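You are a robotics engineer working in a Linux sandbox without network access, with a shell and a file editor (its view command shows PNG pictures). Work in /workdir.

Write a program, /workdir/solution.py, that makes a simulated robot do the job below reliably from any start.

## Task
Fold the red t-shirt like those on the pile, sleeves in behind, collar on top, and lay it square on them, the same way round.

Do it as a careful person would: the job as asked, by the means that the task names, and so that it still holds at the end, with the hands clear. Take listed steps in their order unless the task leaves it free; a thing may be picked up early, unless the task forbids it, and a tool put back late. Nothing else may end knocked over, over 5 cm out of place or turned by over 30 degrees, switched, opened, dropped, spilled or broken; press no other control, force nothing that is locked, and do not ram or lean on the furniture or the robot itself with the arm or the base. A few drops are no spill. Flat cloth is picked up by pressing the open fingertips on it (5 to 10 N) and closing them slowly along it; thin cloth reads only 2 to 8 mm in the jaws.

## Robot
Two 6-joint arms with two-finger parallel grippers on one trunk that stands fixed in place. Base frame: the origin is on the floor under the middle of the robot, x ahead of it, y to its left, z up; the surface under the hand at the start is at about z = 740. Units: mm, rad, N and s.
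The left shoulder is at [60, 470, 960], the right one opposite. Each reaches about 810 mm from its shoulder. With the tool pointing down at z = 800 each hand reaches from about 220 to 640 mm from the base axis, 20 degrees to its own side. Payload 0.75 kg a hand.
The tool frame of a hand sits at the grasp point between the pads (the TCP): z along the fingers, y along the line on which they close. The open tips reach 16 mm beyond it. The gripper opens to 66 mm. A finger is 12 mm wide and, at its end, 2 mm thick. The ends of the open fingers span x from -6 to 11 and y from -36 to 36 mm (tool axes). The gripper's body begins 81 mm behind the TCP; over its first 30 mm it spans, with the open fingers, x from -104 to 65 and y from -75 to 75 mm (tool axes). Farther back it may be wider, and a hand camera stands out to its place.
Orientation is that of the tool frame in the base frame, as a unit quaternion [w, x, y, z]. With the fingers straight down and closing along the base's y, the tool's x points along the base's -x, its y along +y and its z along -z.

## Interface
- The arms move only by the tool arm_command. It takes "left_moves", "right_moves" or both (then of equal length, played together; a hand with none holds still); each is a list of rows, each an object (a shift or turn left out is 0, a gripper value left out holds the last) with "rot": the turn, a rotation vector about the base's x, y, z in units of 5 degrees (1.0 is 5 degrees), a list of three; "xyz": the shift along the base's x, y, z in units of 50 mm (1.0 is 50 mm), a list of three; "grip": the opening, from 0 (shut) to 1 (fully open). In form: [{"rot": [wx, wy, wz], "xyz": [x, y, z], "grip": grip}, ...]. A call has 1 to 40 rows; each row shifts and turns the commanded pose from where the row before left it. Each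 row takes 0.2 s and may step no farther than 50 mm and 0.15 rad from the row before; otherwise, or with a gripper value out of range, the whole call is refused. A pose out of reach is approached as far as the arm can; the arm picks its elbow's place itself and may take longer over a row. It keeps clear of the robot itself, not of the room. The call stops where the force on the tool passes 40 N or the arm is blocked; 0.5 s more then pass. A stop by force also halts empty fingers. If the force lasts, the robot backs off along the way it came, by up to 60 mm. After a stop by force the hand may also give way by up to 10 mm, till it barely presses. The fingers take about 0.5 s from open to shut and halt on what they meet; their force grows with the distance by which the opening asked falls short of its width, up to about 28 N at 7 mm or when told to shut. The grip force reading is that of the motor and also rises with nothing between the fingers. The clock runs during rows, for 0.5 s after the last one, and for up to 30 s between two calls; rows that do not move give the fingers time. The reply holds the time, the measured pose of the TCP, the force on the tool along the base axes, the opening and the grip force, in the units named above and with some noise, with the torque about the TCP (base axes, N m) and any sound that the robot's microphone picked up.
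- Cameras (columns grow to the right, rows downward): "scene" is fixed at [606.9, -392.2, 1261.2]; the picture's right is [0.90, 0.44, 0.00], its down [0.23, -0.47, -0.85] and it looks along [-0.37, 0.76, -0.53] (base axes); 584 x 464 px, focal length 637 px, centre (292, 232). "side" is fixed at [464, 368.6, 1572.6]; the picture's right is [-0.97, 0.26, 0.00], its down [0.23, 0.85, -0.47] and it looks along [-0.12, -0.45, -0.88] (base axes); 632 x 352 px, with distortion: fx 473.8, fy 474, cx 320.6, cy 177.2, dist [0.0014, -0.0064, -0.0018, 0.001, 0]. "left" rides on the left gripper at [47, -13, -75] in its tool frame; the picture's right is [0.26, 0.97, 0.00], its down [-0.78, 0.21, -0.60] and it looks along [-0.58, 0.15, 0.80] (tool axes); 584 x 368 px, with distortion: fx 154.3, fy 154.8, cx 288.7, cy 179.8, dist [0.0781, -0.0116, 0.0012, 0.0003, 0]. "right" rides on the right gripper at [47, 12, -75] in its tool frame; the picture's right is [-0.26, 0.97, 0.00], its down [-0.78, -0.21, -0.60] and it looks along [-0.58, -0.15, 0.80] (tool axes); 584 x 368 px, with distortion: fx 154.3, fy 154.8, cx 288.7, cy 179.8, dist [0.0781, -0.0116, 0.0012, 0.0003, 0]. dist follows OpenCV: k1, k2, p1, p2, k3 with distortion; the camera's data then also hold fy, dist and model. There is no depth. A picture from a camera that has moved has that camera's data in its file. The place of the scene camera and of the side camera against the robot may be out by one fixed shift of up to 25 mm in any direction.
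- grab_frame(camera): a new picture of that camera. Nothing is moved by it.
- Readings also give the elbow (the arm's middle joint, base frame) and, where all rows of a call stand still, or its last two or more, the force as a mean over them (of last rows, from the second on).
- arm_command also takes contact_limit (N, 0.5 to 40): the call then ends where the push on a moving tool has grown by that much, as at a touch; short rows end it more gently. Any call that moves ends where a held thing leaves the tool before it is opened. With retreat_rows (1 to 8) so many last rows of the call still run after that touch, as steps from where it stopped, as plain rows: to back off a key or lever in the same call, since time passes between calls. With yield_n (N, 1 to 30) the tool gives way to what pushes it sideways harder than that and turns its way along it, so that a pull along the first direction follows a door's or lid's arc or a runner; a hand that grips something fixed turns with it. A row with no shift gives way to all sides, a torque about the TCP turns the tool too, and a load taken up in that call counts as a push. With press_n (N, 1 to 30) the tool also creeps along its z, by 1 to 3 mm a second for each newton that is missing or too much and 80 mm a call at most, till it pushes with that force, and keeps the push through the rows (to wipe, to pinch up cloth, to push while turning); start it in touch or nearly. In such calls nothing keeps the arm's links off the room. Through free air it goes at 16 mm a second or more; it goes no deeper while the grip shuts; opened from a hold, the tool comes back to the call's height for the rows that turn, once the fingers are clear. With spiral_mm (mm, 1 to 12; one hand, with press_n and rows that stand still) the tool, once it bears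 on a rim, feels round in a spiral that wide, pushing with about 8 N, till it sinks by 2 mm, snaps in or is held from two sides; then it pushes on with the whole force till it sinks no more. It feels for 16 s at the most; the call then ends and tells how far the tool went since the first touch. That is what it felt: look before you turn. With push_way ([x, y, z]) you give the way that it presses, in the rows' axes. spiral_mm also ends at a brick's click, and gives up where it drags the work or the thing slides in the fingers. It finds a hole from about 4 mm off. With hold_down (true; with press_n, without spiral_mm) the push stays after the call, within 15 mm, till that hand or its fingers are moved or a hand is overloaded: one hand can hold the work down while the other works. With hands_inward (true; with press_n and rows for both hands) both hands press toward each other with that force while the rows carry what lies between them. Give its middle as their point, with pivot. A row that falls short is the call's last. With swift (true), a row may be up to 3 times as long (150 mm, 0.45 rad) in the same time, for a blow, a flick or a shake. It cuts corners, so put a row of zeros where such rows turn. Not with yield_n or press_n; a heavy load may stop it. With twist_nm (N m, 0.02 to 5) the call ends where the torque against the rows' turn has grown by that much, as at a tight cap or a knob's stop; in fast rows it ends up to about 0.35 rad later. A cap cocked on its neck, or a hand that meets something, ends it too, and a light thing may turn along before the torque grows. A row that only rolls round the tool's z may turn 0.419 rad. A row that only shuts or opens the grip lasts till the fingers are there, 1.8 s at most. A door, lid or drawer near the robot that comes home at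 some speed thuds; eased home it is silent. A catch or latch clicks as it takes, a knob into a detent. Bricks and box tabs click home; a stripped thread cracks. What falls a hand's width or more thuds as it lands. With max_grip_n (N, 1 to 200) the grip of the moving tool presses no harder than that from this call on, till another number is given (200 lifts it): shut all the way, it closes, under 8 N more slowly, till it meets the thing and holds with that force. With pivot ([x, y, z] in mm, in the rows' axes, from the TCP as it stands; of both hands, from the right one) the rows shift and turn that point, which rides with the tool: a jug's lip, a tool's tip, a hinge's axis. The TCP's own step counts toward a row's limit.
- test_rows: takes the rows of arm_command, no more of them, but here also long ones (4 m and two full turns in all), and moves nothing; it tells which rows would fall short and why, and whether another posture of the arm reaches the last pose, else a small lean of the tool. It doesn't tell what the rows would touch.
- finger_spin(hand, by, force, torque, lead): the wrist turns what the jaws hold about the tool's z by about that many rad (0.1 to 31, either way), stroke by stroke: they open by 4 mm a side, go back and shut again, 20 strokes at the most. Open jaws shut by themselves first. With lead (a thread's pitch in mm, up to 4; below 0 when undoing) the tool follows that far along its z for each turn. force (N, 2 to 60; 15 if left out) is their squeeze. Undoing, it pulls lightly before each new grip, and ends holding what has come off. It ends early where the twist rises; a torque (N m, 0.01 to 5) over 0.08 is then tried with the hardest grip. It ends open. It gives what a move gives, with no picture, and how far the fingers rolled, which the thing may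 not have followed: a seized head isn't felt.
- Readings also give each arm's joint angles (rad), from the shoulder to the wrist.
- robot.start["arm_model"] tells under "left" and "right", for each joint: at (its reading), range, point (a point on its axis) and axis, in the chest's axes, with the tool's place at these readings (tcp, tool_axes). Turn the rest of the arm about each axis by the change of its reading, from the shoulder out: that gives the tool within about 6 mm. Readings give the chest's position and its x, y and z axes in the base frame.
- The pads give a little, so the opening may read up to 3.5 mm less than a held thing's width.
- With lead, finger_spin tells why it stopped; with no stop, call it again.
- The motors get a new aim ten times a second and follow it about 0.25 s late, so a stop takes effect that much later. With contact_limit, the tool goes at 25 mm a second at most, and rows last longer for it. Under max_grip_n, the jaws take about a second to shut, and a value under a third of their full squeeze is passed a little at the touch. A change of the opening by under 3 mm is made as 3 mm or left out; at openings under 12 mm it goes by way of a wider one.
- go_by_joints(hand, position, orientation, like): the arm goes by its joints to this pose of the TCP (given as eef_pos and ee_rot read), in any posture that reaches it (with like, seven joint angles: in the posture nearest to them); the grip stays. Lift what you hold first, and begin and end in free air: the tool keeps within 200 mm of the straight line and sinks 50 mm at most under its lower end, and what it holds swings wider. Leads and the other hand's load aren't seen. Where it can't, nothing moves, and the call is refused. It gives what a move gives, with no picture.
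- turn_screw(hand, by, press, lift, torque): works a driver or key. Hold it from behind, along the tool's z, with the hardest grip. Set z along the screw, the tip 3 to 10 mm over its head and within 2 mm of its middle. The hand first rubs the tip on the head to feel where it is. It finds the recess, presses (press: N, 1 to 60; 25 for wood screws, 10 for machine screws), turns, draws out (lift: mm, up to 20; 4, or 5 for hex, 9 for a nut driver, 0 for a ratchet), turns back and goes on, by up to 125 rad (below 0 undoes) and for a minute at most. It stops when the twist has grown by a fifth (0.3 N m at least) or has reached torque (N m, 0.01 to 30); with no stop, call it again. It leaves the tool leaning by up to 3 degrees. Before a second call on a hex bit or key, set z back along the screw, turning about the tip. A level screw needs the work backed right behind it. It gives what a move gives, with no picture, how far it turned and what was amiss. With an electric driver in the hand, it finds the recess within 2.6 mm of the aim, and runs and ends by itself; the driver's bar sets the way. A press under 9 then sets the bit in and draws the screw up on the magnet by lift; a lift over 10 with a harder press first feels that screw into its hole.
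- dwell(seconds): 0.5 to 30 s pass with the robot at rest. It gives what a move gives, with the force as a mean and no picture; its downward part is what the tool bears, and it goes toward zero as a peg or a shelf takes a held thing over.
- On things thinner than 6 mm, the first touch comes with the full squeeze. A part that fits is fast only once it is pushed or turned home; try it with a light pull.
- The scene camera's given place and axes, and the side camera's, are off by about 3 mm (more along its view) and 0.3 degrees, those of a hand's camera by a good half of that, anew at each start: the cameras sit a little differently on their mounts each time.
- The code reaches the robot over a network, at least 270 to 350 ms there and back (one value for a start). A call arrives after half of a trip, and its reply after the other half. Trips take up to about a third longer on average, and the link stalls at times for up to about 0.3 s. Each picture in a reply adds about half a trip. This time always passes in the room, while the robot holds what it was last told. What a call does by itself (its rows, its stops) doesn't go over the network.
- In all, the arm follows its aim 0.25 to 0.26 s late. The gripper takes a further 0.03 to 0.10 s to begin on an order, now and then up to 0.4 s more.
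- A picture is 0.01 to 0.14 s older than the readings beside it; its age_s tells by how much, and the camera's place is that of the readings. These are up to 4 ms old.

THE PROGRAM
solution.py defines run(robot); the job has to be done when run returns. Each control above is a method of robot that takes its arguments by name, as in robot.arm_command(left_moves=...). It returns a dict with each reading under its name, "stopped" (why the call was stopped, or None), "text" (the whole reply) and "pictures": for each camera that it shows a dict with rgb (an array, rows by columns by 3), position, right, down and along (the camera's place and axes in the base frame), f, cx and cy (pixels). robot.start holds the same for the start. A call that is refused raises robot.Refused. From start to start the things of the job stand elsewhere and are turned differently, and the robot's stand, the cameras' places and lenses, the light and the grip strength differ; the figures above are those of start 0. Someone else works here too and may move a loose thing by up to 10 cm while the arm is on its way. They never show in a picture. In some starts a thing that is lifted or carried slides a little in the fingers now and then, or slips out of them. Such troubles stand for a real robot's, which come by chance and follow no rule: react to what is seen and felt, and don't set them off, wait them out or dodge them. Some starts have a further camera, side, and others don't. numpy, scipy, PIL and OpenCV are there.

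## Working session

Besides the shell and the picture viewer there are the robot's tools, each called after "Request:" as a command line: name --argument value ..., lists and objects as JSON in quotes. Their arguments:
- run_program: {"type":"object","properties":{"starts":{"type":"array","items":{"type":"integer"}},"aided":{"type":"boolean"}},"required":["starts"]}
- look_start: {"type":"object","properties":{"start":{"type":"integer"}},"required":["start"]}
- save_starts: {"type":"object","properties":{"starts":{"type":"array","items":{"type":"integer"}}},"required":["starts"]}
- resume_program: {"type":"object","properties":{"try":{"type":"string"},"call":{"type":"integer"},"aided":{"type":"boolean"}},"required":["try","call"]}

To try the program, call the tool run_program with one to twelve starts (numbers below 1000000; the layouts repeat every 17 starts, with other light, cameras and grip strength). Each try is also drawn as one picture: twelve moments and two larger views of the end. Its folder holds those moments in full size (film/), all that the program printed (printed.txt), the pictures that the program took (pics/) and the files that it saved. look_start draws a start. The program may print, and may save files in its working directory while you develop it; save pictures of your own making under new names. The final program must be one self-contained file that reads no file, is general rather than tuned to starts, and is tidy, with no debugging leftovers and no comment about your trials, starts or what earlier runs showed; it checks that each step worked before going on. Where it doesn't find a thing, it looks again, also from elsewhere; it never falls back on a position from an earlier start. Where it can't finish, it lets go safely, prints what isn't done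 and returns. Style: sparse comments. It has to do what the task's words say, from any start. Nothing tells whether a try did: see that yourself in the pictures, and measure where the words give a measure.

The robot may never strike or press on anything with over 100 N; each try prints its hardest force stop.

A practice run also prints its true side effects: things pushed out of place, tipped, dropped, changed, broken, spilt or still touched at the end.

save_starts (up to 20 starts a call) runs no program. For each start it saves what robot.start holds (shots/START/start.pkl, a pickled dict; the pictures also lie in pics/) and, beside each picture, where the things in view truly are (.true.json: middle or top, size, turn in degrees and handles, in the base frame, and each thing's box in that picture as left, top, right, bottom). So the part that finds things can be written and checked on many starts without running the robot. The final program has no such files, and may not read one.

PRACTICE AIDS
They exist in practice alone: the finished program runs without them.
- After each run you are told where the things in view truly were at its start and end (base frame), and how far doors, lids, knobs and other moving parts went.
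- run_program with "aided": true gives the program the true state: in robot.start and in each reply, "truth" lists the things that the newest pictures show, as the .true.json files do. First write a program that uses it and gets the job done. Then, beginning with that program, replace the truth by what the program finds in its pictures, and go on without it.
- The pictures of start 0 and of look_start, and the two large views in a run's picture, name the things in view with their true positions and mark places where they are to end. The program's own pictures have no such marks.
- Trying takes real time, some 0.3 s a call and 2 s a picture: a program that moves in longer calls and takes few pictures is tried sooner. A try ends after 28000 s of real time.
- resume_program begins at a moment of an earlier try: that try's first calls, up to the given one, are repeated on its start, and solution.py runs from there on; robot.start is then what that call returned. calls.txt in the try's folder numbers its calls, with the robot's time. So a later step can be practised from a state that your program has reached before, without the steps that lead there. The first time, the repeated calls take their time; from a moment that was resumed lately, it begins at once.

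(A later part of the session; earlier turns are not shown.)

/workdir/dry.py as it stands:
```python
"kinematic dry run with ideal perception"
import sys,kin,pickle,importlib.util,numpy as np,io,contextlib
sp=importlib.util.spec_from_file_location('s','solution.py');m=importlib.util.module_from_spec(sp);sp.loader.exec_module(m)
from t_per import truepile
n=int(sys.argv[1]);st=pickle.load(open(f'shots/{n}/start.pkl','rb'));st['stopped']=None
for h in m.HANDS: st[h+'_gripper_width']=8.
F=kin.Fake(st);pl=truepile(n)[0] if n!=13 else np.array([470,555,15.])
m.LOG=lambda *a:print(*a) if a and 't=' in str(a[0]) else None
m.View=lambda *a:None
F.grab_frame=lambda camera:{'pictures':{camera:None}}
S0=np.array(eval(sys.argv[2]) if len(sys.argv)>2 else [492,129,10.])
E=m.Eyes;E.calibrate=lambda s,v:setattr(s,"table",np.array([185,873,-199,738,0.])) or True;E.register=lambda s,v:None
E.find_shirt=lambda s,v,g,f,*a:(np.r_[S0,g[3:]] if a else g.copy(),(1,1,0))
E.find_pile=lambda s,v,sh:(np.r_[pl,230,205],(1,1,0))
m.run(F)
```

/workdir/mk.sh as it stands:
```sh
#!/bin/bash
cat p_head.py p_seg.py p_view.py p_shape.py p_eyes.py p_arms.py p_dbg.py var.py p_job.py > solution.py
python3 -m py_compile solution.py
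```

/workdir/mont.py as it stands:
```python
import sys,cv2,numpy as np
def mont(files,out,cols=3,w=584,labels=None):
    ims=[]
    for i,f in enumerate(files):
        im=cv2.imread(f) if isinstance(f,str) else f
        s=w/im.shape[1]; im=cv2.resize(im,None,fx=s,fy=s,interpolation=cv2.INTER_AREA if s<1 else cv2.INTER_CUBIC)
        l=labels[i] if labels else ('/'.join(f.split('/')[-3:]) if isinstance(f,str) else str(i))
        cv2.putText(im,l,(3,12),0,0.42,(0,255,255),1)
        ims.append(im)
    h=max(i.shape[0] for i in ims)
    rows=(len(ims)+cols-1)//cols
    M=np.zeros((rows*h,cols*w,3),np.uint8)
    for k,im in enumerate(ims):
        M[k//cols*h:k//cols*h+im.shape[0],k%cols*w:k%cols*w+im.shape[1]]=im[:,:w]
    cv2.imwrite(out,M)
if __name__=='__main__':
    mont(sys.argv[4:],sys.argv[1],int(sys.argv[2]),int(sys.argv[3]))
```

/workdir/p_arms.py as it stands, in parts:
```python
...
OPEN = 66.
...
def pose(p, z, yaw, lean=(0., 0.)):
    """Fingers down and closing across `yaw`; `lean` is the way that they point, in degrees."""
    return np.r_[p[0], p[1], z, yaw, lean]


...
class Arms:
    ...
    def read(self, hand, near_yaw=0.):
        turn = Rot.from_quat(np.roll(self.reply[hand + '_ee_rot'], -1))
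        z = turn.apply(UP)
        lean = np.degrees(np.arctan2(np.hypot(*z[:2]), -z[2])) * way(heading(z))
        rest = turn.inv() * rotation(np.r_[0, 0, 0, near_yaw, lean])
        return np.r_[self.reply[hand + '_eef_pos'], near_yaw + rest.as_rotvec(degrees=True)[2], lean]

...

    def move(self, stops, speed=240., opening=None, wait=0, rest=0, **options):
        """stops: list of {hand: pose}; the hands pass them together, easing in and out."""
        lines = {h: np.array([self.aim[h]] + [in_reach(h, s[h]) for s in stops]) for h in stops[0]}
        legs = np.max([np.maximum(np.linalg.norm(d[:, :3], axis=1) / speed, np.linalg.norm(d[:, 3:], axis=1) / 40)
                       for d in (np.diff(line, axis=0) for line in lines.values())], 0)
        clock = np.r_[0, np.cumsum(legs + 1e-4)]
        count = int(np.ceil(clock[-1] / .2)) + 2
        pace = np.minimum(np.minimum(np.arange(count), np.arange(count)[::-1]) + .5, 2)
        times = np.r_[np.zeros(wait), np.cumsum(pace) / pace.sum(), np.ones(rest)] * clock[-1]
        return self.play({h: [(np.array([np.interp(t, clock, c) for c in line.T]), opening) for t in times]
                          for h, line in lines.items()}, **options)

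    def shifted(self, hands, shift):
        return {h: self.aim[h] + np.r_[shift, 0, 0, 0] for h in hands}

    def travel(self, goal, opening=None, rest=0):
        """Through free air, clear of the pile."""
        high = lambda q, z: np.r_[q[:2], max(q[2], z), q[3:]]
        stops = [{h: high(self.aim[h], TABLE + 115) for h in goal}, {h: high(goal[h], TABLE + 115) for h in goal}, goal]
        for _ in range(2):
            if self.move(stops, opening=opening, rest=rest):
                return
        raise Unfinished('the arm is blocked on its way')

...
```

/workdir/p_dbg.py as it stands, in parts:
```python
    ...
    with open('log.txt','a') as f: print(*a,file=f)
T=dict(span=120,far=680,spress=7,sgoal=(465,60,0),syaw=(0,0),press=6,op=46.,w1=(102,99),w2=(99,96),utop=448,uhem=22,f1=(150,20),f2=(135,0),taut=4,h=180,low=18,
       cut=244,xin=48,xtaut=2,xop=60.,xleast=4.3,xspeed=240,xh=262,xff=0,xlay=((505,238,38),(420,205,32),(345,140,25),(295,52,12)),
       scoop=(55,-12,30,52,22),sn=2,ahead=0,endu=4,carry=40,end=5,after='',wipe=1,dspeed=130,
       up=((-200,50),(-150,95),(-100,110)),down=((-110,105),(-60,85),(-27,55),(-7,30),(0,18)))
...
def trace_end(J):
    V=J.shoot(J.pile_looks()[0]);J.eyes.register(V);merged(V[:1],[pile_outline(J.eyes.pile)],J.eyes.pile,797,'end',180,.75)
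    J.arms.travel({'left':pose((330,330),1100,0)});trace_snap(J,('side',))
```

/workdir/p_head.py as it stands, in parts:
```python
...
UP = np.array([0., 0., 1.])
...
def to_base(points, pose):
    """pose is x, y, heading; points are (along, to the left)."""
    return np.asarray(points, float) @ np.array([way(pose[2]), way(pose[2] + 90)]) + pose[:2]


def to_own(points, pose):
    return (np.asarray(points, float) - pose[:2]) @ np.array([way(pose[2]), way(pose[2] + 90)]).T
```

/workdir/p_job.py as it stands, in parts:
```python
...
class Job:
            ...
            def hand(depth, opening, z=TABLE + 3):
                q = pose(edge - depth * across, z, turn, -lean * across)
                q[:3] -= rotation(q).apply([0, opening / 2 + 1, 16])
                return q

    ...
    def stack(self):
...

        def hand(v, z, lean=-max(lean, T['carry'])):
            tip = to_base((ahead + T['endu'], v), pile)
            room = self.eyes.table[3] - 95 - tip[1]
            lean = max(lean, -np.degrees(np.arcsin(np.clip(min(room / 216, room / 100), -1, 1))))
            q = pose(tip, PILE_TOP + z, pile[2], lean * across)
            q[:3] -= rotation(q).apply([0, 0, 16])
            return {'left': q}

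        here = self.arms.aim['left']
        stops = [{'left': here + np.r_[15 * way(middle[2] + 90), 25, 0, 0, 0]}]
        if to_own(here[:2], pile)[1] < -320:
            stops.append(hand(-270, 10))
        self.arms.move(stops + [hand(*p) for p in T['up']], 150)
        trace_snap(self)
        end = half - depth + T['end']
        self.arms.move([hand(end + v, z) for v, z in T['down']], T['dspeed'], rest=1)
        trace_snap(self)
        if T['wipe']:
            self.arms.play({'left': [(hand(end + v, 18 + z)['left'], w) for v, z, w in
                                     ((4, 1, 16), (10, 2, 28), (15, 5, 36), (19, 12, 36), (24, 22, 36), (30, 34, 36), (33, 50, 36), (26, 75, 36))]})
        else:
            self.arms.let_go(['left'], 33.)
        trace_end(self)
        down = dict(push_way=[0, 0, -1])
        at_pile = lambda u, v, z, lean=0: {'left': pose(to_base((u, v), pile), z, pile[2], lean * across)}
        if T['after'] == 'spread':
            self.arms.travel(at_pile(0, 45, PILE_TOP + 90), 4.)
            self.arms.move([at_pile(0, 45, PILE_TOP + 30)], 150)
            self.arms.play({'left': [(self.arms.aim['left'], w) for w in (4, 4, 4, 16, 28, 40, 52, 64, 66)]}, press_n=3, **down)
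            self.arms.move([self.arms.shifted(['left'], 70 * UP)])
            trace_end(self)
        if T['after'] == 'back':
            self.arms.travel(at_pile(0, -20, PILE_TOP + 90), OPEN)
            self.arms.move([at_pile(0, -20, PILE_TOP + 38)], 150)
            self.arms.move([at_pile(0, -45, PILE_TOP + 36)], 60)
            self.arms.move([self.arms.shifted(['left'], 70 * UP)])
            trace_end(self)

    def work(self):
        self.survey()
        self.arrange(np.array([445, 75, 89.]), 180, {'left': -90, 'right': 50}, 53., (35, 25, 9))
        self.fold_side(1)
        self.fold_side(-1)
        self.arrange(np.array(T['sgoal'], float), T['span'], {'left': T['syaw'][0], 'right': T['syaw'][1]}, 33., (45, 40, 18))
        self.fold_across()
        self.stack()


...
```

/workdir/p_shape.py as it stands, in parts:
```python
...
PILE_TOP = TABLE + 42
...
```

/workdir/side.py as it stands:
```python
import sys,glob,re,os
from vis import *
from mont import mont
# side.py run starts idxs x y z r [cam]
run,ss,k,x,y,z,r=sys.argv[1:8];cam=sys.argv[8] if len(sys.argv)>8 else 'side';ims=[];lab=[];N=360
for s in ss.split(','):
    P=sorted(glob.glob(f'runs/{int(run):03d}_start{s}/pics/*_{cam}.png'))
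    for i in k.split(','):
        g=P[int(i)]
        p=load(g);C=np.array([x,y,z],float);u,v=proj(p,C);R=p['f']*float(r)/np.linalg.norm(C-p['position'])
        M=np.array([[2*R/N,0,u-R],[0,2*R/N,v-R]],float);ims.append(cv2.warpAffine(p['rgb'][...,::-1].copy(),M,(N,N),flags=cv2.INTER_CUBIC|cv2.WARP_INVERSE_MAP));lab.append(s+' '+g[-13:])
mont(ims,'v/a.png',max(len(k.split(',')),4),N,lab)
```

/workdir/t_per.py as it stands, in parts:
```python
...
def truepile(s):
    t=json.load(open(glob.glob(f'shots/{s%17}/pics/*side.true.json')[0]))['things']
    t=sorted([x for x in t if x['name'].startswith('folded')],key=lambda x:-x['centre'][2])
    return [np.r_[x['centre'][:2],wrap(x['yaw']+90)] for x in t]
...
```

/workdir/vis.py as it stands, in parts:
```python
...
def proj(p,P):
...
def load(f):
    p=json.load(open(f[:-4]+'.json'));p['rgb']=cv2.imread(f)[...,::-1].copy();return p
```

View /workdir/v/a.png

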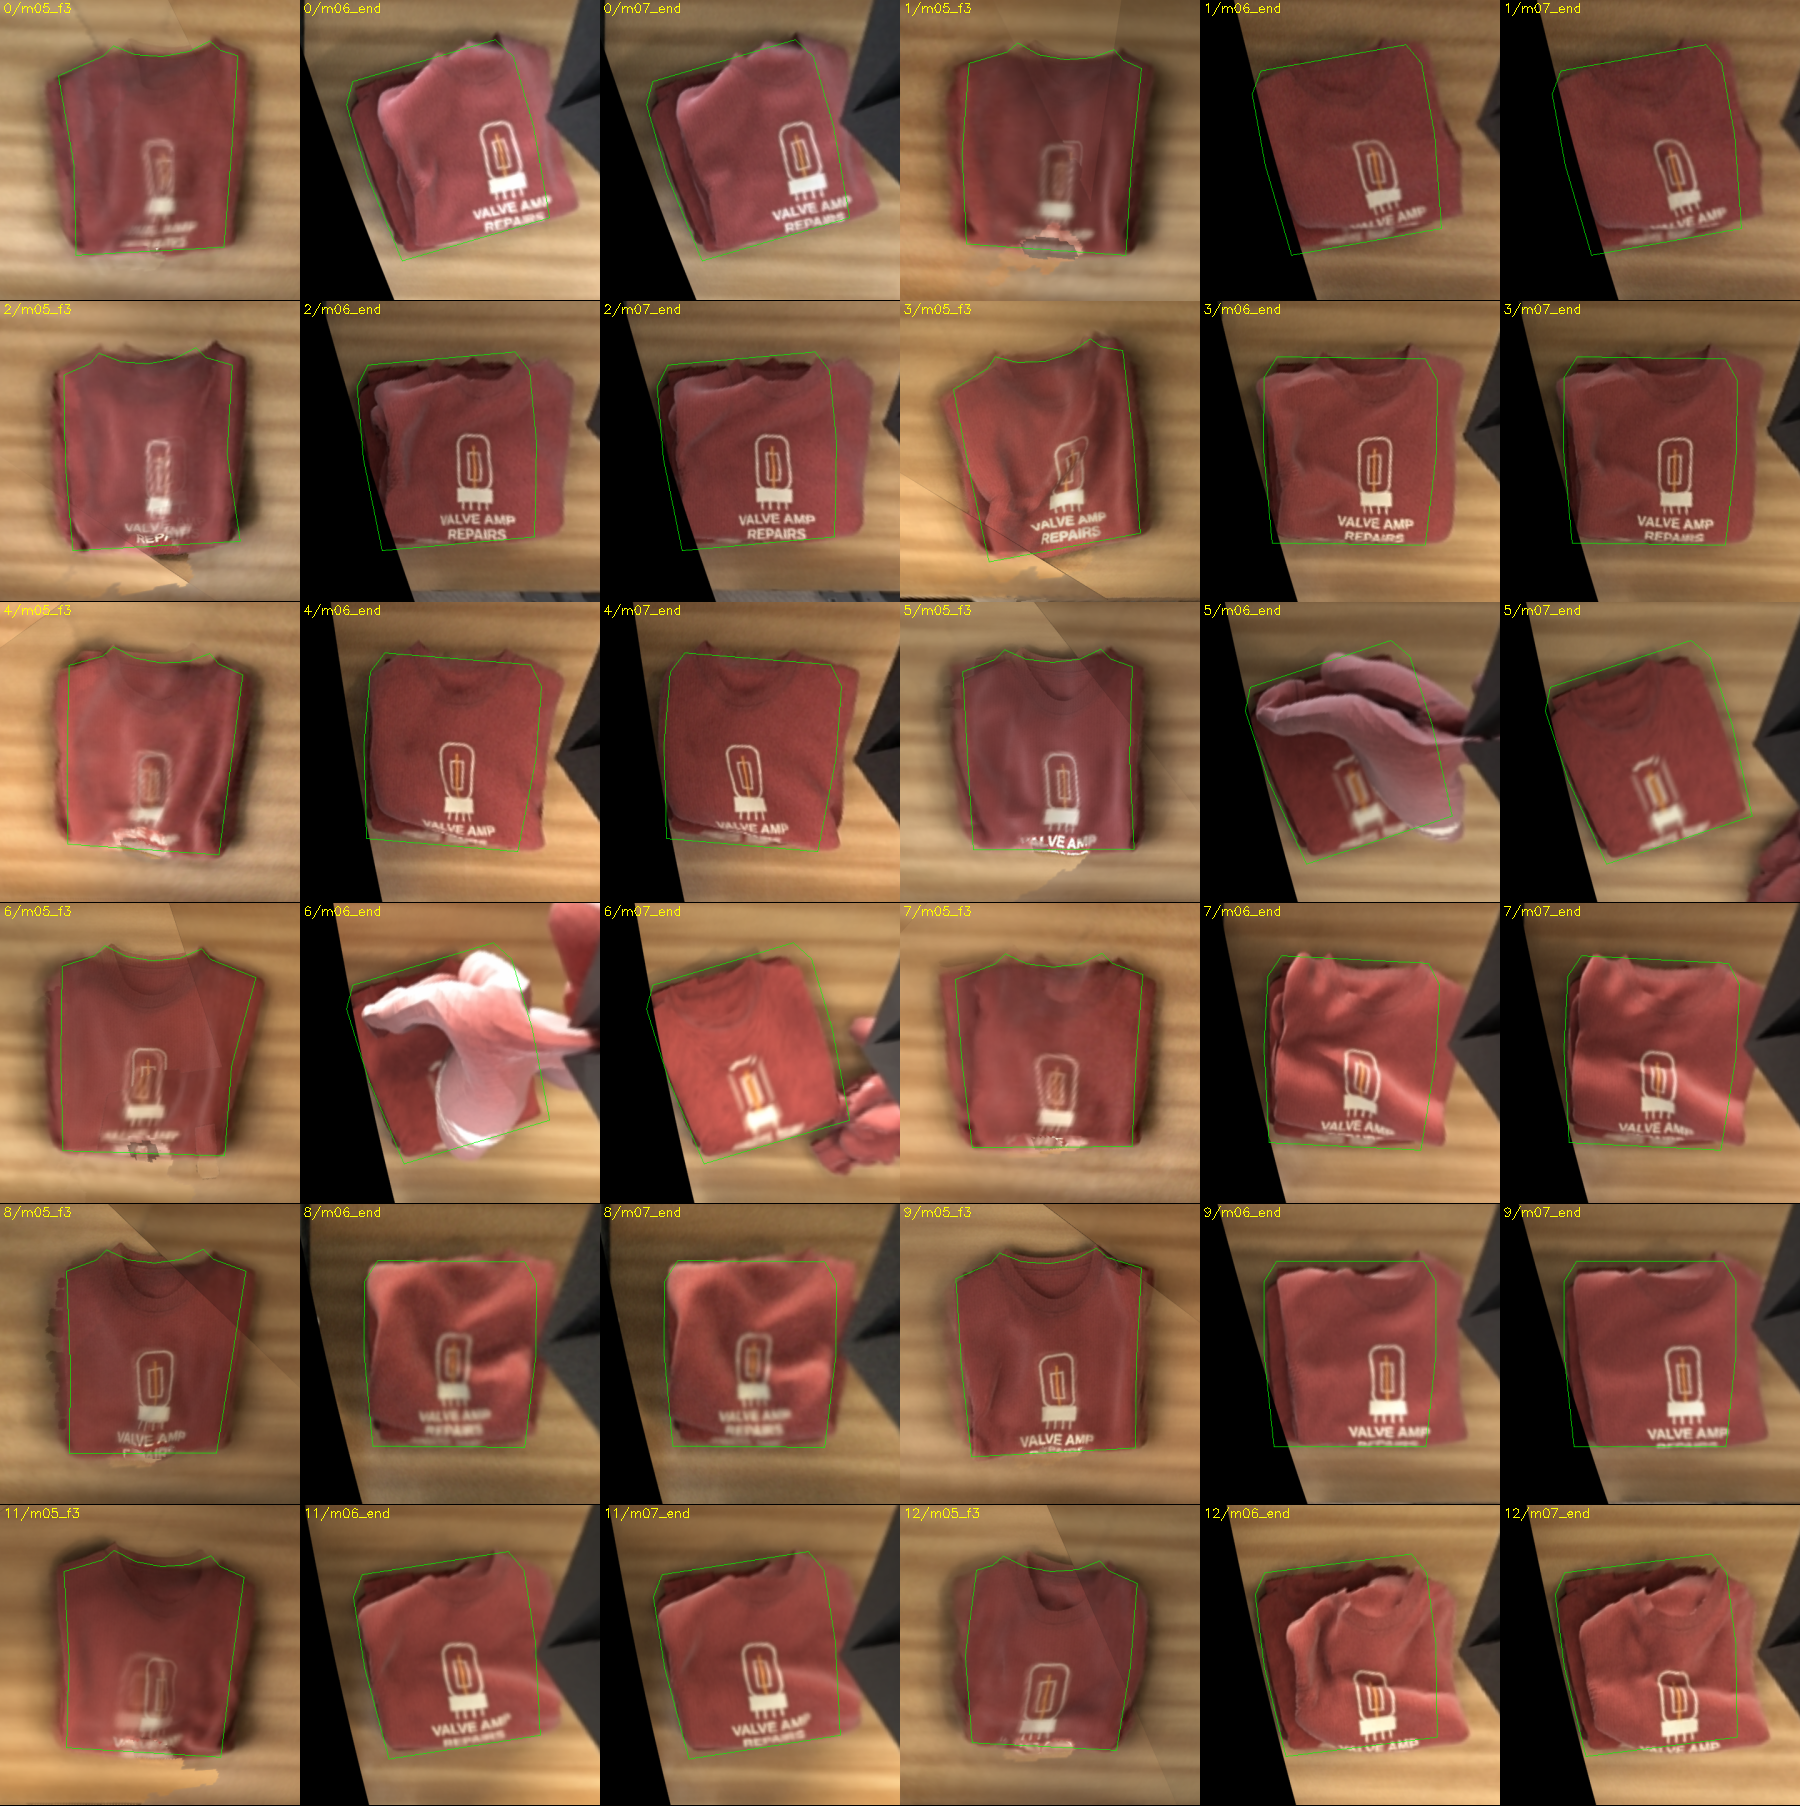

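```bash
cd /workdir && for s in 0 1 3 4 5 6 8 9 11; do echo "== $s $(grep PILE runs/011_start$s/log.txt | tail -1) $(grep 'SHIRT look 3' runs/011_start$s/log.txt | tail -1 | sed 's/.*table//')"; awk '/SHIRT look 3/{n++} n>=1' runs/011_start$s/log.txt | grep -E "^  (scoop|stack|let_go)" | sed 's/real=[0-9]*//; s/(the readings.*measured one//; s/the force on the tool passed its limit//' | cut -c1-170 | head -9 | tail -n +3; done; grep -i "stack\|force" runs/011_start9/calls.txt | head -3
```

```text
== 0 PILE [462.2 547.3  16.1 223.3 208.3] [0.97, 0.99]  [ 179.8  874.2 -194.9  749.9   -0.6]
  scoop        t=138.6   | l [380.3 109.2 785.9] e[-1.8  3.1  5.9] Fz 3.1 w 66.0 0.0
  scoop        t=141.5   | l [380.9 103.8 781.3] e[-1.2  2.7  6.3] Fz 1.4 w 7.9 22.1
  stack        t=146.4   | l [487.9 463.3 890.2] e[ -2.3  -1.6 -11. ] Fz -3.8 w 7.9 23.0
  stack        t=150.2   | l [455.6 589.5 826.9] e[ 3.7 -7.7 11.6] Fz 5.7 w 7.6 21.5
  stack        t=153.6   | l [439.1 617.1 880.4] e[ -6.1  -3.3 -10.4] Fz -2.7 w 35.6 0.2
  stack        t=166.4   | l [445.2 587.8 878.3] e[-4.5 -2.7  6.3] Fz 0.8 w 4.0 0.0
  stack        t=168.3   | l [450.6 589.8 823.1] e[ 0.9 -0.7 11.1] Fz 2.6 w 4.0 0.0
== 1 PILE [398.8 563.5  10.3 224.3 206.8] [0.96, 0.97]  [ 177.4  869.1 -196.5  752.    -0.7]
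  scoop        t=162.0   | l [403.3 125.4 770.9] e[ 3.5 11.5 -9.1] Fz 12.8 w 65.6 0.1
  scoop        t=169.9   | l [400.  116.  762.1] e[  0.4   7.2 -12.9] Fz 3.0 w 7.2 9.9
  stack        t=174.5   | l [418.9 478.8 916.8] e[  0.7   0.  -24.4] Fz -4.2 w 7.4 10.1
  stack        t=178.4  stopped in row 12 (left hand):  at 42 N  | l [405.2 629.1 843.8] e[15.7 -8.3 27.9] Fz 5.5 w 7.2 9.5
  stack        t=181.6   | l [382.9 648.6 874.8] e[ -2.3 -12.2 -16.2] Fz -1.7 w 34.8 0.1
  stack        t=193.8   | l [402.4 543.5 876.3] e[ 0.  -0.4  4.3] Fz 2.2 w 65.8 0.0
  stack        t=195.4   | l [405.  545.6 825.9] e[2.6 1.7 5.9] Fz 1.8 w 65.8 0.0
== 3 PILE [407.7 570.3  -0.7 223.2 207.7] [0.96, 0.97]  [ 181.2  871.9 -198.5  743.9   -0.4]
  scoop        t=173.7   | l [356.7 125.1 776.6] e[-2.8  4.  -3.4] Fz 2.5 w 66.1 0.0
  scoop        t=177.2   | l [358.1 120.1 770.9] e[-2.2  4.  -4.1] Fz 2.0 w 8.4 24.4
  stack        t=181.9   | l [408.  480.6 930.7] e[ -2.6  -2.7 -10.5] Fz -2.1 w 8.4 25.2
  stack        t=185.7  stopped in row 10 (left hand):  at 40 N  | l [410.8 627.  837.5] e[ -1.7 -11.7  21.5] Fz 2.0 w 8.0 23.7
  stack        t=189.2   | l [411.2 659.9 880.1] e[ -1.6  -1.6 -10.7] Fz -2.4 w 36.1 0.0
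  stack        t=201.6   | l [406.4 549.6 874.9] e[-1.  -0.7  2.9] Fz 0.7 w 66.1 0.1
  stack        t=203.2   | l [410.8 551.8 827.1] e[3.4 1.5 7.1] Fz 1.8 w 66.1 0.1
== 4 PILE [419.2 565.8  -4.8 224.2 206.5] [0.95, 0.97]  [ 187.1  880.1 -195.1  748.7   -0.7]
  scoop        t=156.1   | l [394.3  99.3 770.3] e[ 1.3  4.9 -1.6] Fz 1.1 w 65.9 0.1
  scoop        t=158.5   | l [395.1 100.9 766.9] e[ 1.4 -3.4  3. ] Fz 4.9 w 6.8 22.1
  stack        t=163.0   | l [415.  471.5 895.5] e[-0.7 -4.6 -8.8] Fz -2.6 w 6.5 21.3
  stack        t=167.0   | l [434.5 626.4 819.9] e[ 5.9 -3.4  4. ] Fz 5.5 w 6.5 21.1
  stack        t=170.3   | l [429.6 651.  873.8] e[ -1.1  -2.7 -17.2] Fz -3.7 w 36.4 0.1
  stack        t=182.6   | l [419.2 605.6 870.9] e[-3.8 -5.1 -1.1] Fz -0.4 w 4.0 0.1
  stack        t=184.4   | l [425.6 608.9 816.3] e[ 2.6 -1.8  4.3] Fz 3.1 w 4.0 0.0
== 5 PILE [501.  554.8  18.4 222.6 208. ] [0.97, 0.98]  [ 186.   877.2 -199.4  741.7   -0.1]
  scoop        t=141.8   | l [382.9 102.4 766.6] e[-2.9  4.2 -5.3] Fz 2.4 w 65.7 0.3
  scoop        t=144.4   | l [382.3 105.5 762. ] e[-3.1 -2.6 -1.9] Fz 3.8 w 7.9 24.6
  stack        t=150.0   | l [529.5 467.8 920.6] e[ -3.7  -3.2 -23.7] Fz -3.7 w 7.6 22.9
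  stack        t=154.4   | l [482.5 612.9 813.1] e[-1.8 -4.6 -2.7] Fz 2.4 w 7.5 22.6
  let_go       t=162.0   | l [481.3 614.3 811.7] e[-3.  -3.2 -5.1] Fz 1.4 w 33.4 0.1
  let_go       t=163.7   | l [477.7 612.7 864.9] e[ -6.6  -4.8 -21.9] Fz -3.5 w 33.4 0.0
  stack        t=177.5   | l [481.1 593.  866.8] e[-5.7 -4.5 -5.2] Fz 0.9 w 3.8 0.0
== 6 PILE [400.6 535.9  16.8 223.1 206.7] [0.95, 0.98]  [ 182.1  874.4 -191.5  744.2   -0.5]
  scoop        t=140.7   | l [394.3 119.6 771. ] e[-3.4  6.3 -7.4] Fz 3.2 w 66.1 0.0
  scoop        t=143.1   | l [394.3 112.4 762.4] e[-2.9  5.7 -6.6] Fz 3.5 w 5.9 23.0
  stack        t=147.6   | l [425.5 450.3 885.4] e[ -4.6  -1.9 -17.9] Fz -3.8 w 5.9 23.0
  stack        t=151.1  stopped in row 9 (left hand):  at 42 N  | l [390.1 601.3 834.6] e[ 10.9 -18.9  18.8] Fz 1.0 w 5.9 23.3
  stack        t=153.6  stopped in row 4 (left hand):  at 43 N  | l [386.6 603.6 829.5] e[ 14.4 -39.8 -61.5] Fz 1.0 w 36.0 0.1
  stack        t=166.1   | l [408.9 518.9 877.8] e[2.6 2.1 5.8] Fz 2.6 w 65.8 0.1
  stack        t=167.7   | l [411.  519.5 827.2] e[4.7 2.7 7.2] Fz 2.4 w 65.8 0.1
== 8 PILE [397.3 555.4  -0.6 222.7 206.2] [0.98, 0.99]  [ 186.5  877.2 -195.6  745.8   -0.2]
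  scoop        t=149.0   | l [392.9  84.3 785.5] e[0.4 3.  5.5] Fz 2.5 w 65.9 0.3
  scoop        t=153.1   | l [393.9  78.6 783.3] e[1.8 2.4 5.3] Fz 2.8 w 9.8 33.2
  stack        t=157.8   | l [401.5 461.  899.9] e[ 1.2 -7.5 -1.3] Fz -4.0 w 9.8 33.3
  stack        t=161.8   | l [410.9 599.5 827.9] e[ 9.  -7.  12.3] Fz 9.1 w 9.4 31.0
  stack        t=165.2   | l [402.2 625.  887.6] e[ 0.1 -5.6 -3.3] Fz -3.5 w 35.9 0.0
  stack        t=177.6   | l [399.8 531.5 883.8] e[ 2.7 -3.9 11.8] Fz 2.6 w 65.9 0.1
  stack        t=179.2   | l [400.9 532.5 833.1] e[ 3.8 -2.9 13.1] Fz 2.5 w 65.9 0.0
== 9 PILE [384.7 557.6  -0.1 223.1 206.4] [0.96, 0.98]  [ 183.8  874.1 -198.6  741.9   -0.1]
  scoop        t=147.3   | l [381.7  99.  781.1] e[-2.7  2.1  1.1] Fz 3.2 w 65.5 0.0
  scoop        t=150.2   | l [382.3  93.2 778.6] e[-2.2  1.4  0.6] Fz 3.3 w 6.3 19.4
  stack        t=154.9   | l [387.  466.4 935.2] e[-1.6 -4.3 -6. ] Fz -2.4 w 6.3 19.5
  stack        t=158.7  stopped in row 9 (left hand):  at 40 N  | l [393.5 590.  828.5] e[  4.7 -14.6  12.9] Fz -1.1 w 6.3 19.1
  stack        t=162.2   | l [385.9 628.9 881.6] e[-2.9  0.2 -9.3] Fz -3.2 w 36.4 0.1
  stack        t=174.9   | l [382.3 602.4 877.6] e[-2.5 -0.2  5.6] Fz 1.5 w 4.0 0.1
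  stack        t=176.8   | l [386.6 605.2 821. ] e[1.8 2.6 9. ] Fz 2.7 w 4.0 0.0
== 11 PILE [416.7 551.5   9.  223.6 207.5] [0.96, 0.98]  [ 184.3  877.8 -193.6  749.5   -0.3]
  scoop        t=159.2   | l [385.9 112.5 781.1] e[-2.8  5.2  2.7] Fz 2.7 w 66.1 0.1
  scoop        t=161.7   | l [385.7 105.6 772.7] e[-2.6  4.9  3.7] Fz 2.2 w 8.6 4.4
  stack        t=166.8   | l [433.7 464.8 979.9] e[-0.7  0.3 -3.4] Fz -1.6 w 8.6 5.0
  stack        t=170.4  stopped in row 9 (left hand):  at 40 N  | l [411.8 622.  837.9] e[ 3.3 -7.  22. ] Fz 4.1 w 8.5 4.7
  stack        t=173.8   | l [402.5 650.2 879.5] e[ -2.2  -2.6 -11.5] Fz -3.3 w 36.2 0.1
  stack        t=186.5   | l [418.  530.  876.1] e[-1.8 -1.7  4.1] Fz 1.1 w 66.1 0.0
  stack        t=188.1   | l [420.8 530.8 827.3] e[ 1.  -0.9  7.3] Fz 2.4 w 66.1 0.1
```

```bash
cd /workdir && python3 - <<'E'
import glob,cv2,numpy as np,re,pickle
from vis import *
from mont import mont
from t_per import truepile
ims=[];lab=[];N=400
for s in (4,5,6,9):
    P=sorted(glob.glob(f'runs/011_start{s}/pics/*_scene.png'))
    pl=truepile(s)[0]
    for g in P[-5:-1]:
        p=load(g);C=np.array([pl[0],pl[1]-10,830],float);u,v=proj(p,C);R=p['f']*220/np.linalg.norm(C-p['position'])
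        M=np.array([[2*R/N,0,u-R],[0,2*R/N,v-R]],float);ims.append(cv2.warpAffine(p['rgb'][...,::-1].copy(),M,(N,N),flags=cv2.INTER_CUBIC|cv2.WARP_INVERSE_MAP));lab.append(f'{s} '+g[-13:])
mont(ims,'v/a.png',4,N,lab)
E
```

```text
(no output)
```

View /workdir/v/a.png

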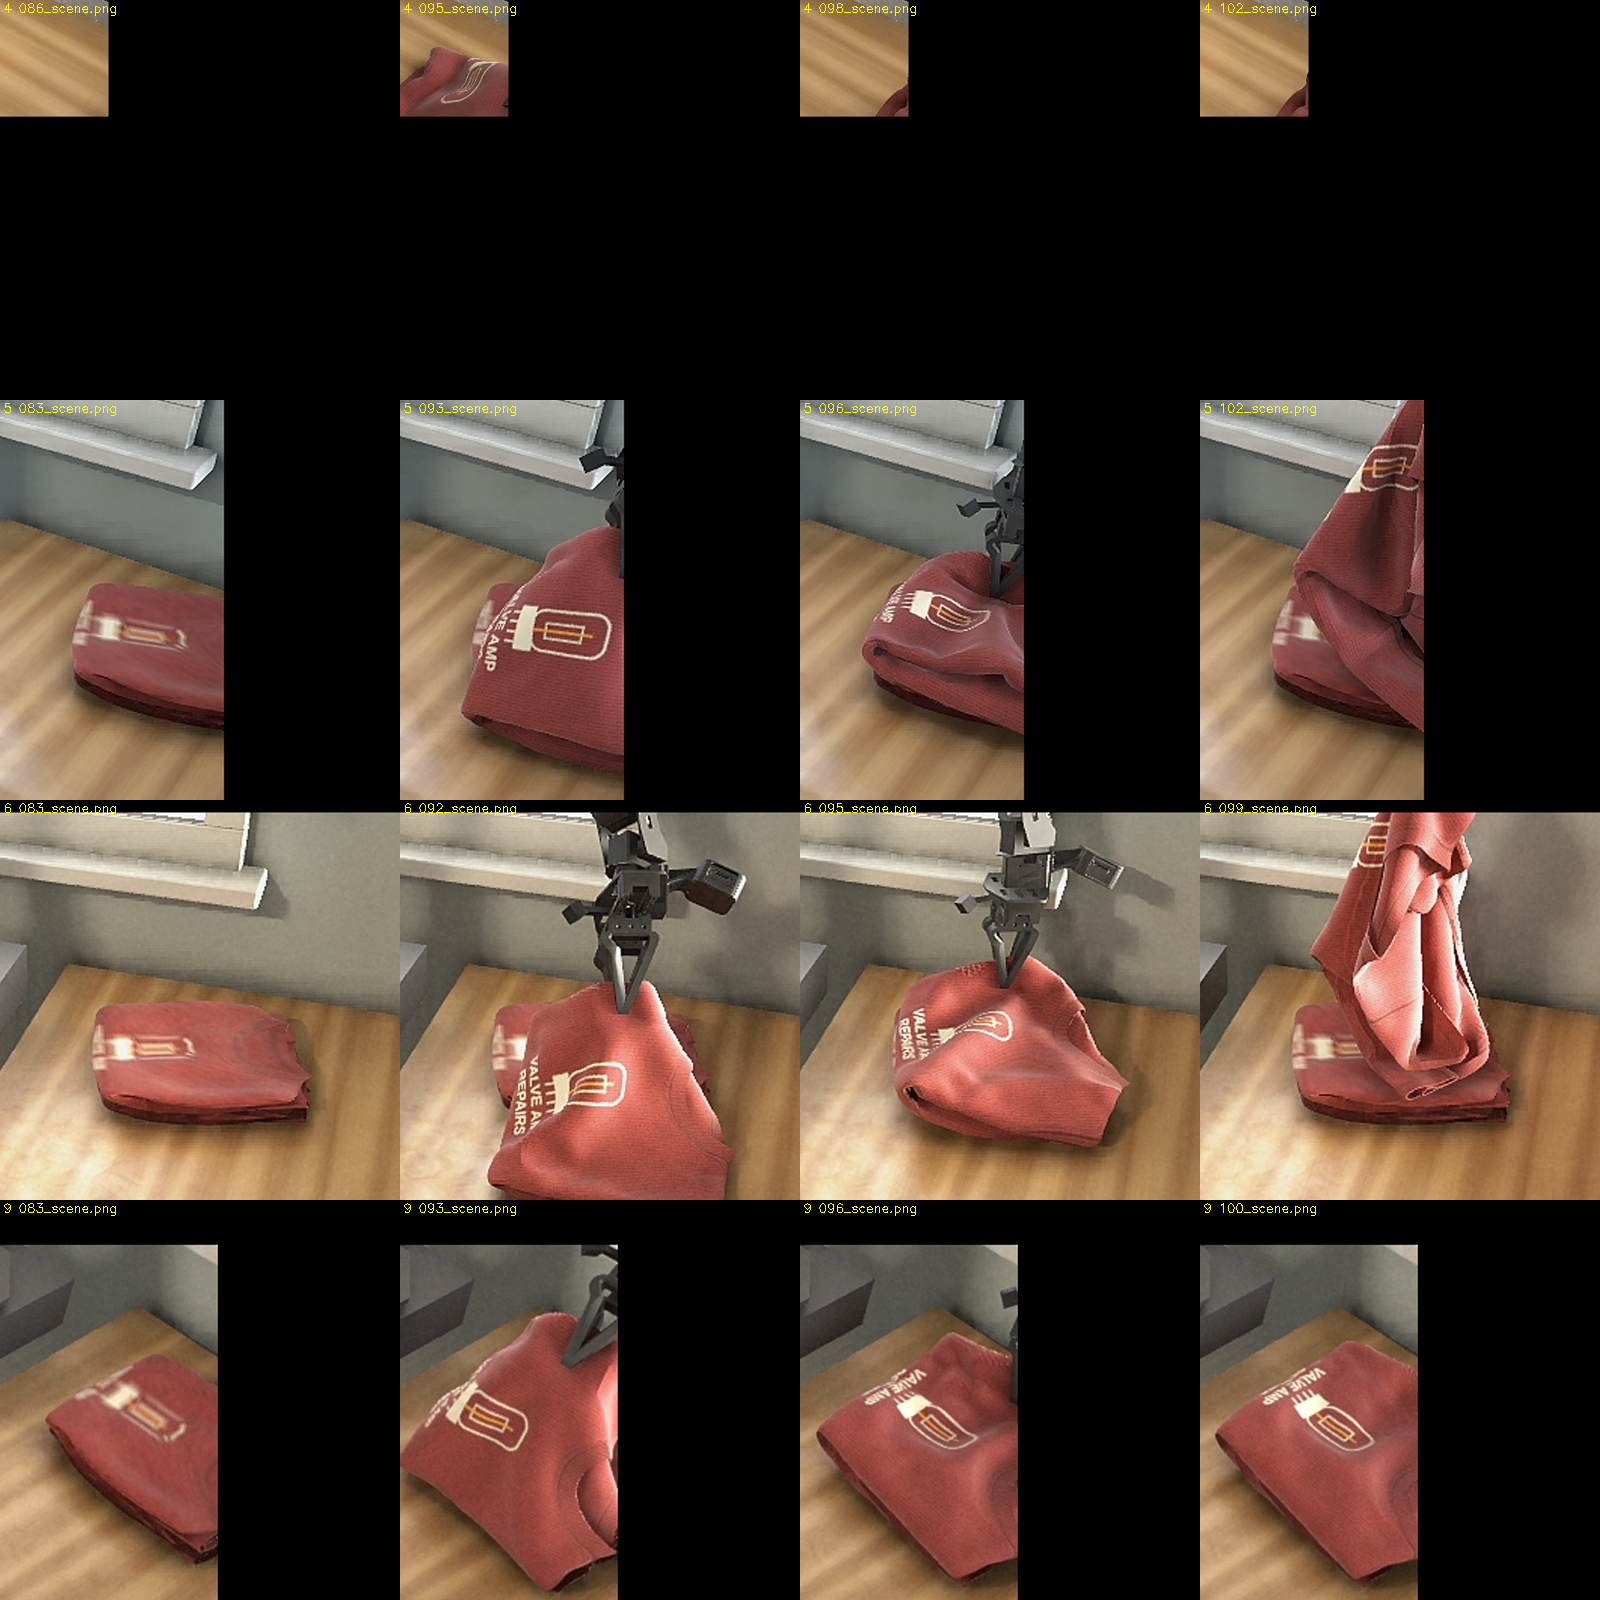

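```bash
cd /workdir && for s in 0 1 2 3 4 5 6 7 8 9 11 12; do echo "== $s $(grep 'SHIRT look 2' runs/011_start$s/log.txt | tail -1 | cut -c14-95)"; awk '/SHIRT look 2/{n++} n>=2' runs/011_start$s/log.txt | grep -E "pinch|fold_across" | tail -n +3 | sed 's/real=[0-9]*//; s/e\[[^]]*\]//g; s/Fz [-0-9.]*//g; s/stopped in.*measured one/STOP/' | cut -c1-130 ; done; python3 side.py 11 0,2,5,6,7,8,9,11 -6 385 40 760 170
```

```text
== 0 [464.4  49.9  -0.9   5.7 114.6 111.3 106.1  83.8  82.5  91.8] [0.97, 0.97, 0.0]  t
  pinch        t=108.6   | l [470.7 111.4 757.7]   w 4.6 27.5 | r [466.9  17.3 767.6]   w 5.0 28.2
  fold_across  t=112.9   | l [294.9  93.1 796. ]   w 4.0 27.8 | r [295.4  -9.2 806.3]   w 4.0 28.0
== 1 [454.5  56.8  -1.2   4.9 108.7  98.   95.2  96.5  88.7  93. ] [0.96, 0.98, 0.0]  t
  pinch        t=128.3   | l [463.3 108.9 752. ]   w 4.4 33.6 | r [457.7  14.1 758.4]   w 6.2 18.2
  fold_across  t=132.5   | l [298.7  92.5 792.5]   w 4.0 32.3 | r [297.1  -9.5 796. ]   w 5.0 33.4
== 2 [456.6  48.8  -1.3   4.5 110.1 103.1 104.  112.   87.1  92.8] [0.98, 0.96, 0.5]  t
  pinch        t=116.2   | l [461.2 104.1 758. ]   w 6.2 11.5 | r [462.2   8.8 761.4]   w 5.9 33.0
  fold_across  t=120.7   | l [294.8  89.  797.8]   w 4.8 32.7 | r [299.3 -12.  799.6]   w 5.6 33.0
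== 3 [459.6  50.3  -0.6   6.7 107.3 104.5  99.9  93.4  87.2  92.9] [0.98, 0.98, 0.0]  t
  pinch        t=128.8   | l [465.1 106.4 758. ]   w 4.2 32.7 | r [462.7   9.6 760.2]   w 6.8 9.7
  pinch        t=130.8   | l [463.1 106.8 758.1]   w 9.9 1.7
  pinch        t=132.4   | l [457.9 111.1 775.2]   w 25.8 0.1
  pinch        t=134.1   | l [457.6 111.4 775.7]   w 65.7 0.2
  pinch        t=135.7   | l [463.6 106.7 758.9]   w 65.7 0.1
  pinch        t=143.6   | l [465.5 105.9 758.1]   w 6.1 16.9
  fold_across  t=147.8   | l [296.2  89.1 797.5]   w 5.3 33.0 | r [296.4 -13.7 800.9]   w 6.5 8.7
== 4 [465.   62.9  -0.5   4.2 111.8 103.   90.1  95.3  86.2 100.3] [0.99, 0.97, 0.0]  t
  pinch        t=122.4   | l [472.  116.8 760.9]   w 6.1 14.8 | r [467.9  21.6 760.9]   w 6.8 16.8
  fold_across  t=126.8   | l [297.8  90.7 801.9]   w 5.0 32.8 | r [297.2 -13.1 799.7]   w 6.5 16.8
== 5 [467.4  56.8  -1.1   4.3 115.2 102.7 100.5  95.6  85.2  95.6] [0.98, 0.97, 0.0]  t
  pinch        t=111.6   | l [471.2 111.2 756. ]   w 5.7 32.7 | r [470.8  17.7 759.6]   w 6.3 33.2
  fold_across  t=116.0   | l [294.2  89.4 793.9]   w 5.2 32.5 | r [296.9 -11.1 799.4]   w 6.0 33.2
== 6 [459.9  55.8  -0.3   4.9 102.  101.7  94.7 115.1  86.2 100. ] [0.97, 0.96, 0.0]  t
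  pinch        t=112.4   | l [464.6 110.3 755.8]   w 6.3 20.4 | r [464.9  13.4 761. ]   w 4.9 32.5
  fold_across  t=116.6   | l [297.2  91.1 794.9]   w 5.2 32.9 | r [298.4 -17.1 796.1]   w 4.9 33.2
== 7 [477.8  51.4   2.4   6.2 119.9 107.3  87.4 103.4  87.5 107. ] [0.98, 0.96, 0.25]  
  pinch        t=120.3   | l [481.2 106.8 760.7]   w 7.8 18.2 | r [486.1   9.4 759.4]   w 6.2 17.3
  fold_across  t=124.8   | l [299.3  89.5 802.9]   w 7.4 17.9 | r [299.4 -14.  802.2]   w 5.5 32.9
== 8 [468.   57.   -1.4   6.1  95.7 102.3 104.1  94.   87.5  98.1] [0.97, 0.97, 0.0]  t
  pinch        t=112.1  STOP | l [475.8 111.2 763.9]   w 10.9 2.9 | r [470.4  16.3 761.9]   w 9.8 2.7
  pinch        t=118.2   | l [479.  109.4 763.5]   w 6.6 15.5 | r [474.3  19.8 760.9]   w 6.6 20.1
  fold_across  t=122.4   | l [300.6  92.1 791.3]   w 5.9 13.2 | r [299.2  -4.7 790.6]   w 6.2 18.8
== 9 [468.8  51.    0.9   7.3 114.8 101.9  96.7 108.   92.1 103.9] [0.97, 0.97, 0.0]  t
  pinch        t=115.8   | l [473.6 103.4 755.4]   w 7.0 9.7 | r [471.6   6.3 756.8]   w 7.0 12.7
  fold_across  t=120.3   | l [296.7  92.4 793.1]   w 6.5 9.2 | r [293.2 -13.  798.6]   w 6.3 11.2
== 11 [464.4  56.8  -0.1   8.1 105.7 104.8 101.9  89.3  88.9  90.1] [0.98, 0.95, 0.0]  t
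  pinch        t=120.1   | l [466.8 115.5 763.5]   w 7.6 13.6 | r [469.4  14.7 754.6]   w 4.0 31.1
  pinch        t=121.6   | r [467.6  13.6 754.7]   w 12.1 0.4
  pinch        t=123.3   | r [461.2   7.7 765. ]   w 26.1 0.2
  pinch        t=124.9   | r [461.4   7.4 765.4]   w 66.1 0.0
  pinch        t=126.6   | r [467.6  13.4 757.3]   w 65.9 0.1
  pinch        t=130.0   | r [469.2  13.8 755.6]   w 4.7 30.7
  fold_across  t=134.3   | l [294.   94.6 802.5]   w 6.8 11.5 | r [295.3 -13.9 793.2]   w 4.5 30.8
== 12 [476.7  62.8   2.3   5.3  73.8  91.3  80.4  99.5  87.8  99.2] [0.98, 0.96, 0.0]  t
  pinch        t=112.8   | l [478.6 103.7 755.7]   w 6.3 10.9 | r [481.8  18.9 755.4]   w 4.5 29.0
  fold_across  t=117.0   | l [293.9  82.5 796.7]   w 4.5 29.8 | r [293.   -6.8 797.9]   w 4.2 29.1
```

View /workdir/v/a.png

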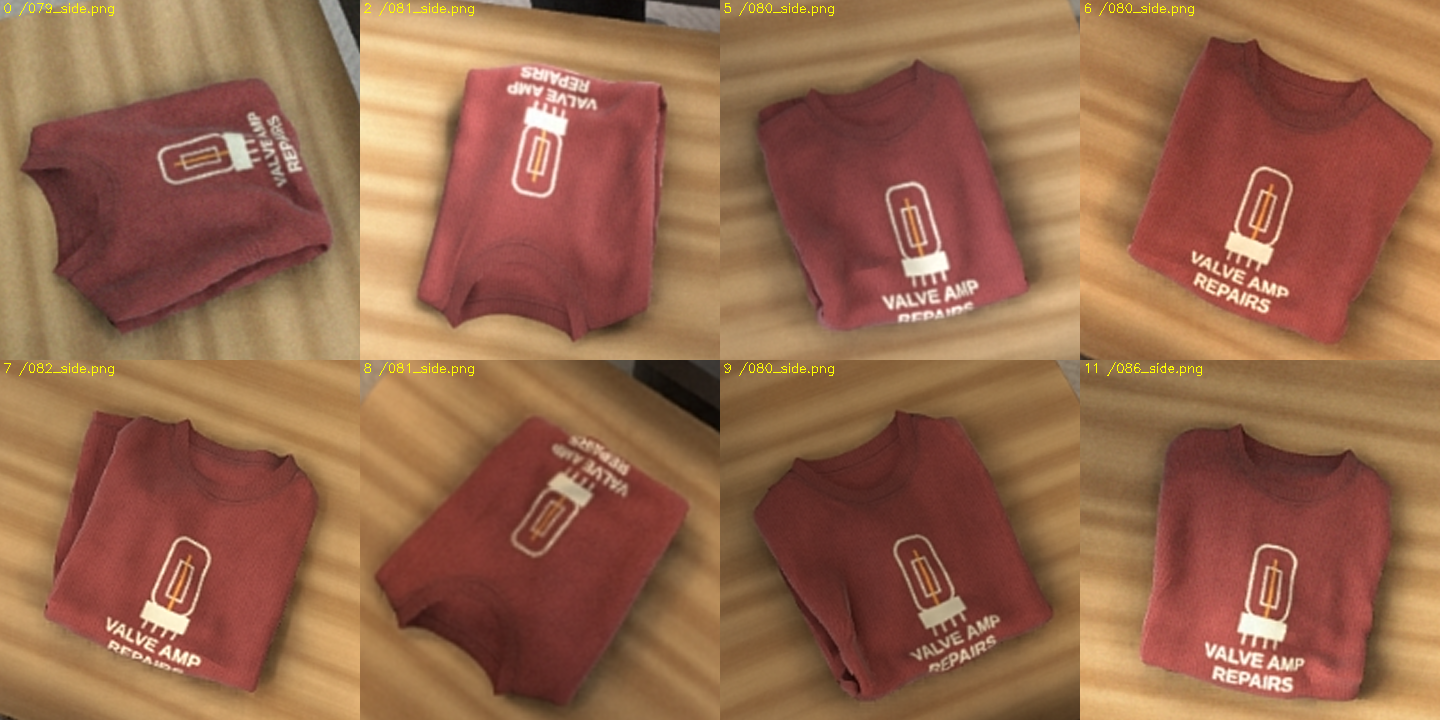

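```bash
cd /workdir && python3 - <<'E'
s=open('p_job.py').read()
s=s.replace("""        def hand(v, z, lean=-max(lean, T['carry'])):
            tip = to_base((ahead + T['endu'], v), pile)
            room = self.eyes.table[3] - 95 - tip[1]
            lean = max(lean, -np.degrees(np.arcsin(np.clip(min(room / 216, room / 100), -1, 1))))
""","""        def hand(v, z, lean=-T['carry']):
            tip = to_base((ahead + T['endu'], v), pile)
            room = self.eyes.table[3] - to_own(tip, np.r_[0, 0, self.eyes.table[4]])[1]
            lean = max(lean, np.degrees(np.arcsin(np.clip(max((118 - room) / 216, (95 - room) / 100), -1, 1))))
""")
s=s.replace("""        end = half - depth + T['end']
        self.arms.move([hand(end + v, z) for v, z in T['down']], T['dspeed'], rest=1)
""","""        end = T['end']
        ez = T['endz']
        down = [(v, max(z, ez + (z - 18) * .5)) for v, z in T['down']]
        self.arms.move([hand(end + v, z) for v, z in down], T['dspeed'])
""")
s=s.replace("hand(end + v, 18 + z)['left']","hand(end + v, max(18 + z, ez + z / 2))['left']")
a=s.index("        if T['after'] == 'back'");b=s.index("    def work")
s=s[:a]+"""        if T['after'] == 'pat':
            for v in (55, 0):
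                spot = lambda z: {'left': pose(to_base((0, v), pile), PILE_TOP + z, pile[2] - 90, 5 * across)}
                self.arms.travel(spot(90), OPEN)
                self.arms.move([spot(20)], 150)
            self.arms.move([self.arms.shifted(['left'], 70 * UP)])
            trace_end(self)

"""+s[b:]
open('p_job.py','w').write(s)
s=open('p_arms.py').read()
s=s.replace("def move(self, stops, speed=240., opening=None, wait=0, rest=0, **options):","def move(self, stops, speed=240., opening=None, wait=0, rest=0, late=0., **options):")
s=s.replace("""for c in line.T]), opening) for t in times]
""","""for c in line.T]),
                               opening if t >= late * clock[-1] else None) for t in times]
""")
s=s.replace("if self.move(stops, opening=opening, rest=rest):","if self.move(stops, opening=opening, rest=rest, late=.6):")
open('p_arms.py','w').write(s)
d=open('p_dbg.py').read()
d=d.replace("w1=(102,99),w2=(99,96)","w1=(96,96),w2=(94,92)").replace("xleast=4.3","xleast=3.7").replace("xin=48","xin=46")
a=d.index("       scoop=");b=d.index("T0=time")
d=d[:a]+"""       scoop=(55,-12,30,52,22),sn=2,ahead=8,endu=8,carry=45,end=76,endz=18,after='',wipe=1,dspeed=260,
       up=((-200,70),(-160,125),(-100,150)),down=((-120,140),(-65,110),(-29,70),(-8,35),(0,18)))
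"""+d[b:]
open('p_dbg.py','w').write(d)
E
cat > var.py <<'E'


SB=dict(scoop=(25,-10,25,42,6));SC=dict(scoop=(45,-12,15,42,14));SD=dict(scoop=(55,-12,45,68,25))
VAR={0:dict(after='spread',xin=42),1:dict(endz=40,after='pat',xin=50),2:dict(dspeed=130,endz=40,ahead=16,after='spread',xop=56.),3:dict(SD,endz=40,after='pat',xin=42,xop=56.),
     4:dict(SB,after='pat',xin=50,xop=56.),5:dict(SB,endz=40,ahead=16,after='spread',xspeed=290),6:dict(SC,endz=40,after='pat',xspeed=290,xin=42),7:dict(dspeed=300,carry=15,endz=30,ahead=16,after='spread',xtaut=6),
     8:dict(SD,ahead=16,after='pat',xtaut=6,xin=50),9:dict(endz=30,carry=60,after='spread',xff=18),11:dict(carry=15,endz=30,after='pat',xff=18,xin=42),12:dict(SB,carry=15,endz=30,after='spread',xspeed=200)}


E
./mk.sh; for s in 0 1 2 3 4 5 6 7 8 9 11 12; do echo -n "s$s "; python3 dry.py $s 2>&1 | grep -E '!!!!|Error|error' | cut -c1-60 | tr '\n' ' '; echo; done
```

```text
s0    [left] rows 8 ikerr 0.0 dq 0.07 clear -3 reach 443 q4 -0.    [left] rows 20 ikerr 0.0 dq 0.13 clear 5 reach 524 q4 -0. 
s1    [left] rows 8 ikerr 0.0 dq 0.11 clear 3 reach 397 q4 -0.4    [left] rows 19 ikerr 0.0 dq 0.15 clear 7 reach 485 q4 -0. 
s2    [left] rows 8 ikerr 0.0 dq 0.16 clear 11 reach 377 q4 -0. 
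s3 
s4 
s5 AssertionError: (array([10.4,  1. , 55.3]), array([-0. , -0. 
s6 AssertionError: (array([10.4,  1. , 55.3]), array([-0. , -0. 
s7 
s8 
s9 
s11    [left] rows 8 ikerr 0.0 dq 0.08 clear 6 reach 412 q4 -0.2 
s12    [left] rows 8 ikerr 0.0 dq 0.07 clear 7 reach 518 q4 -0.2 
```

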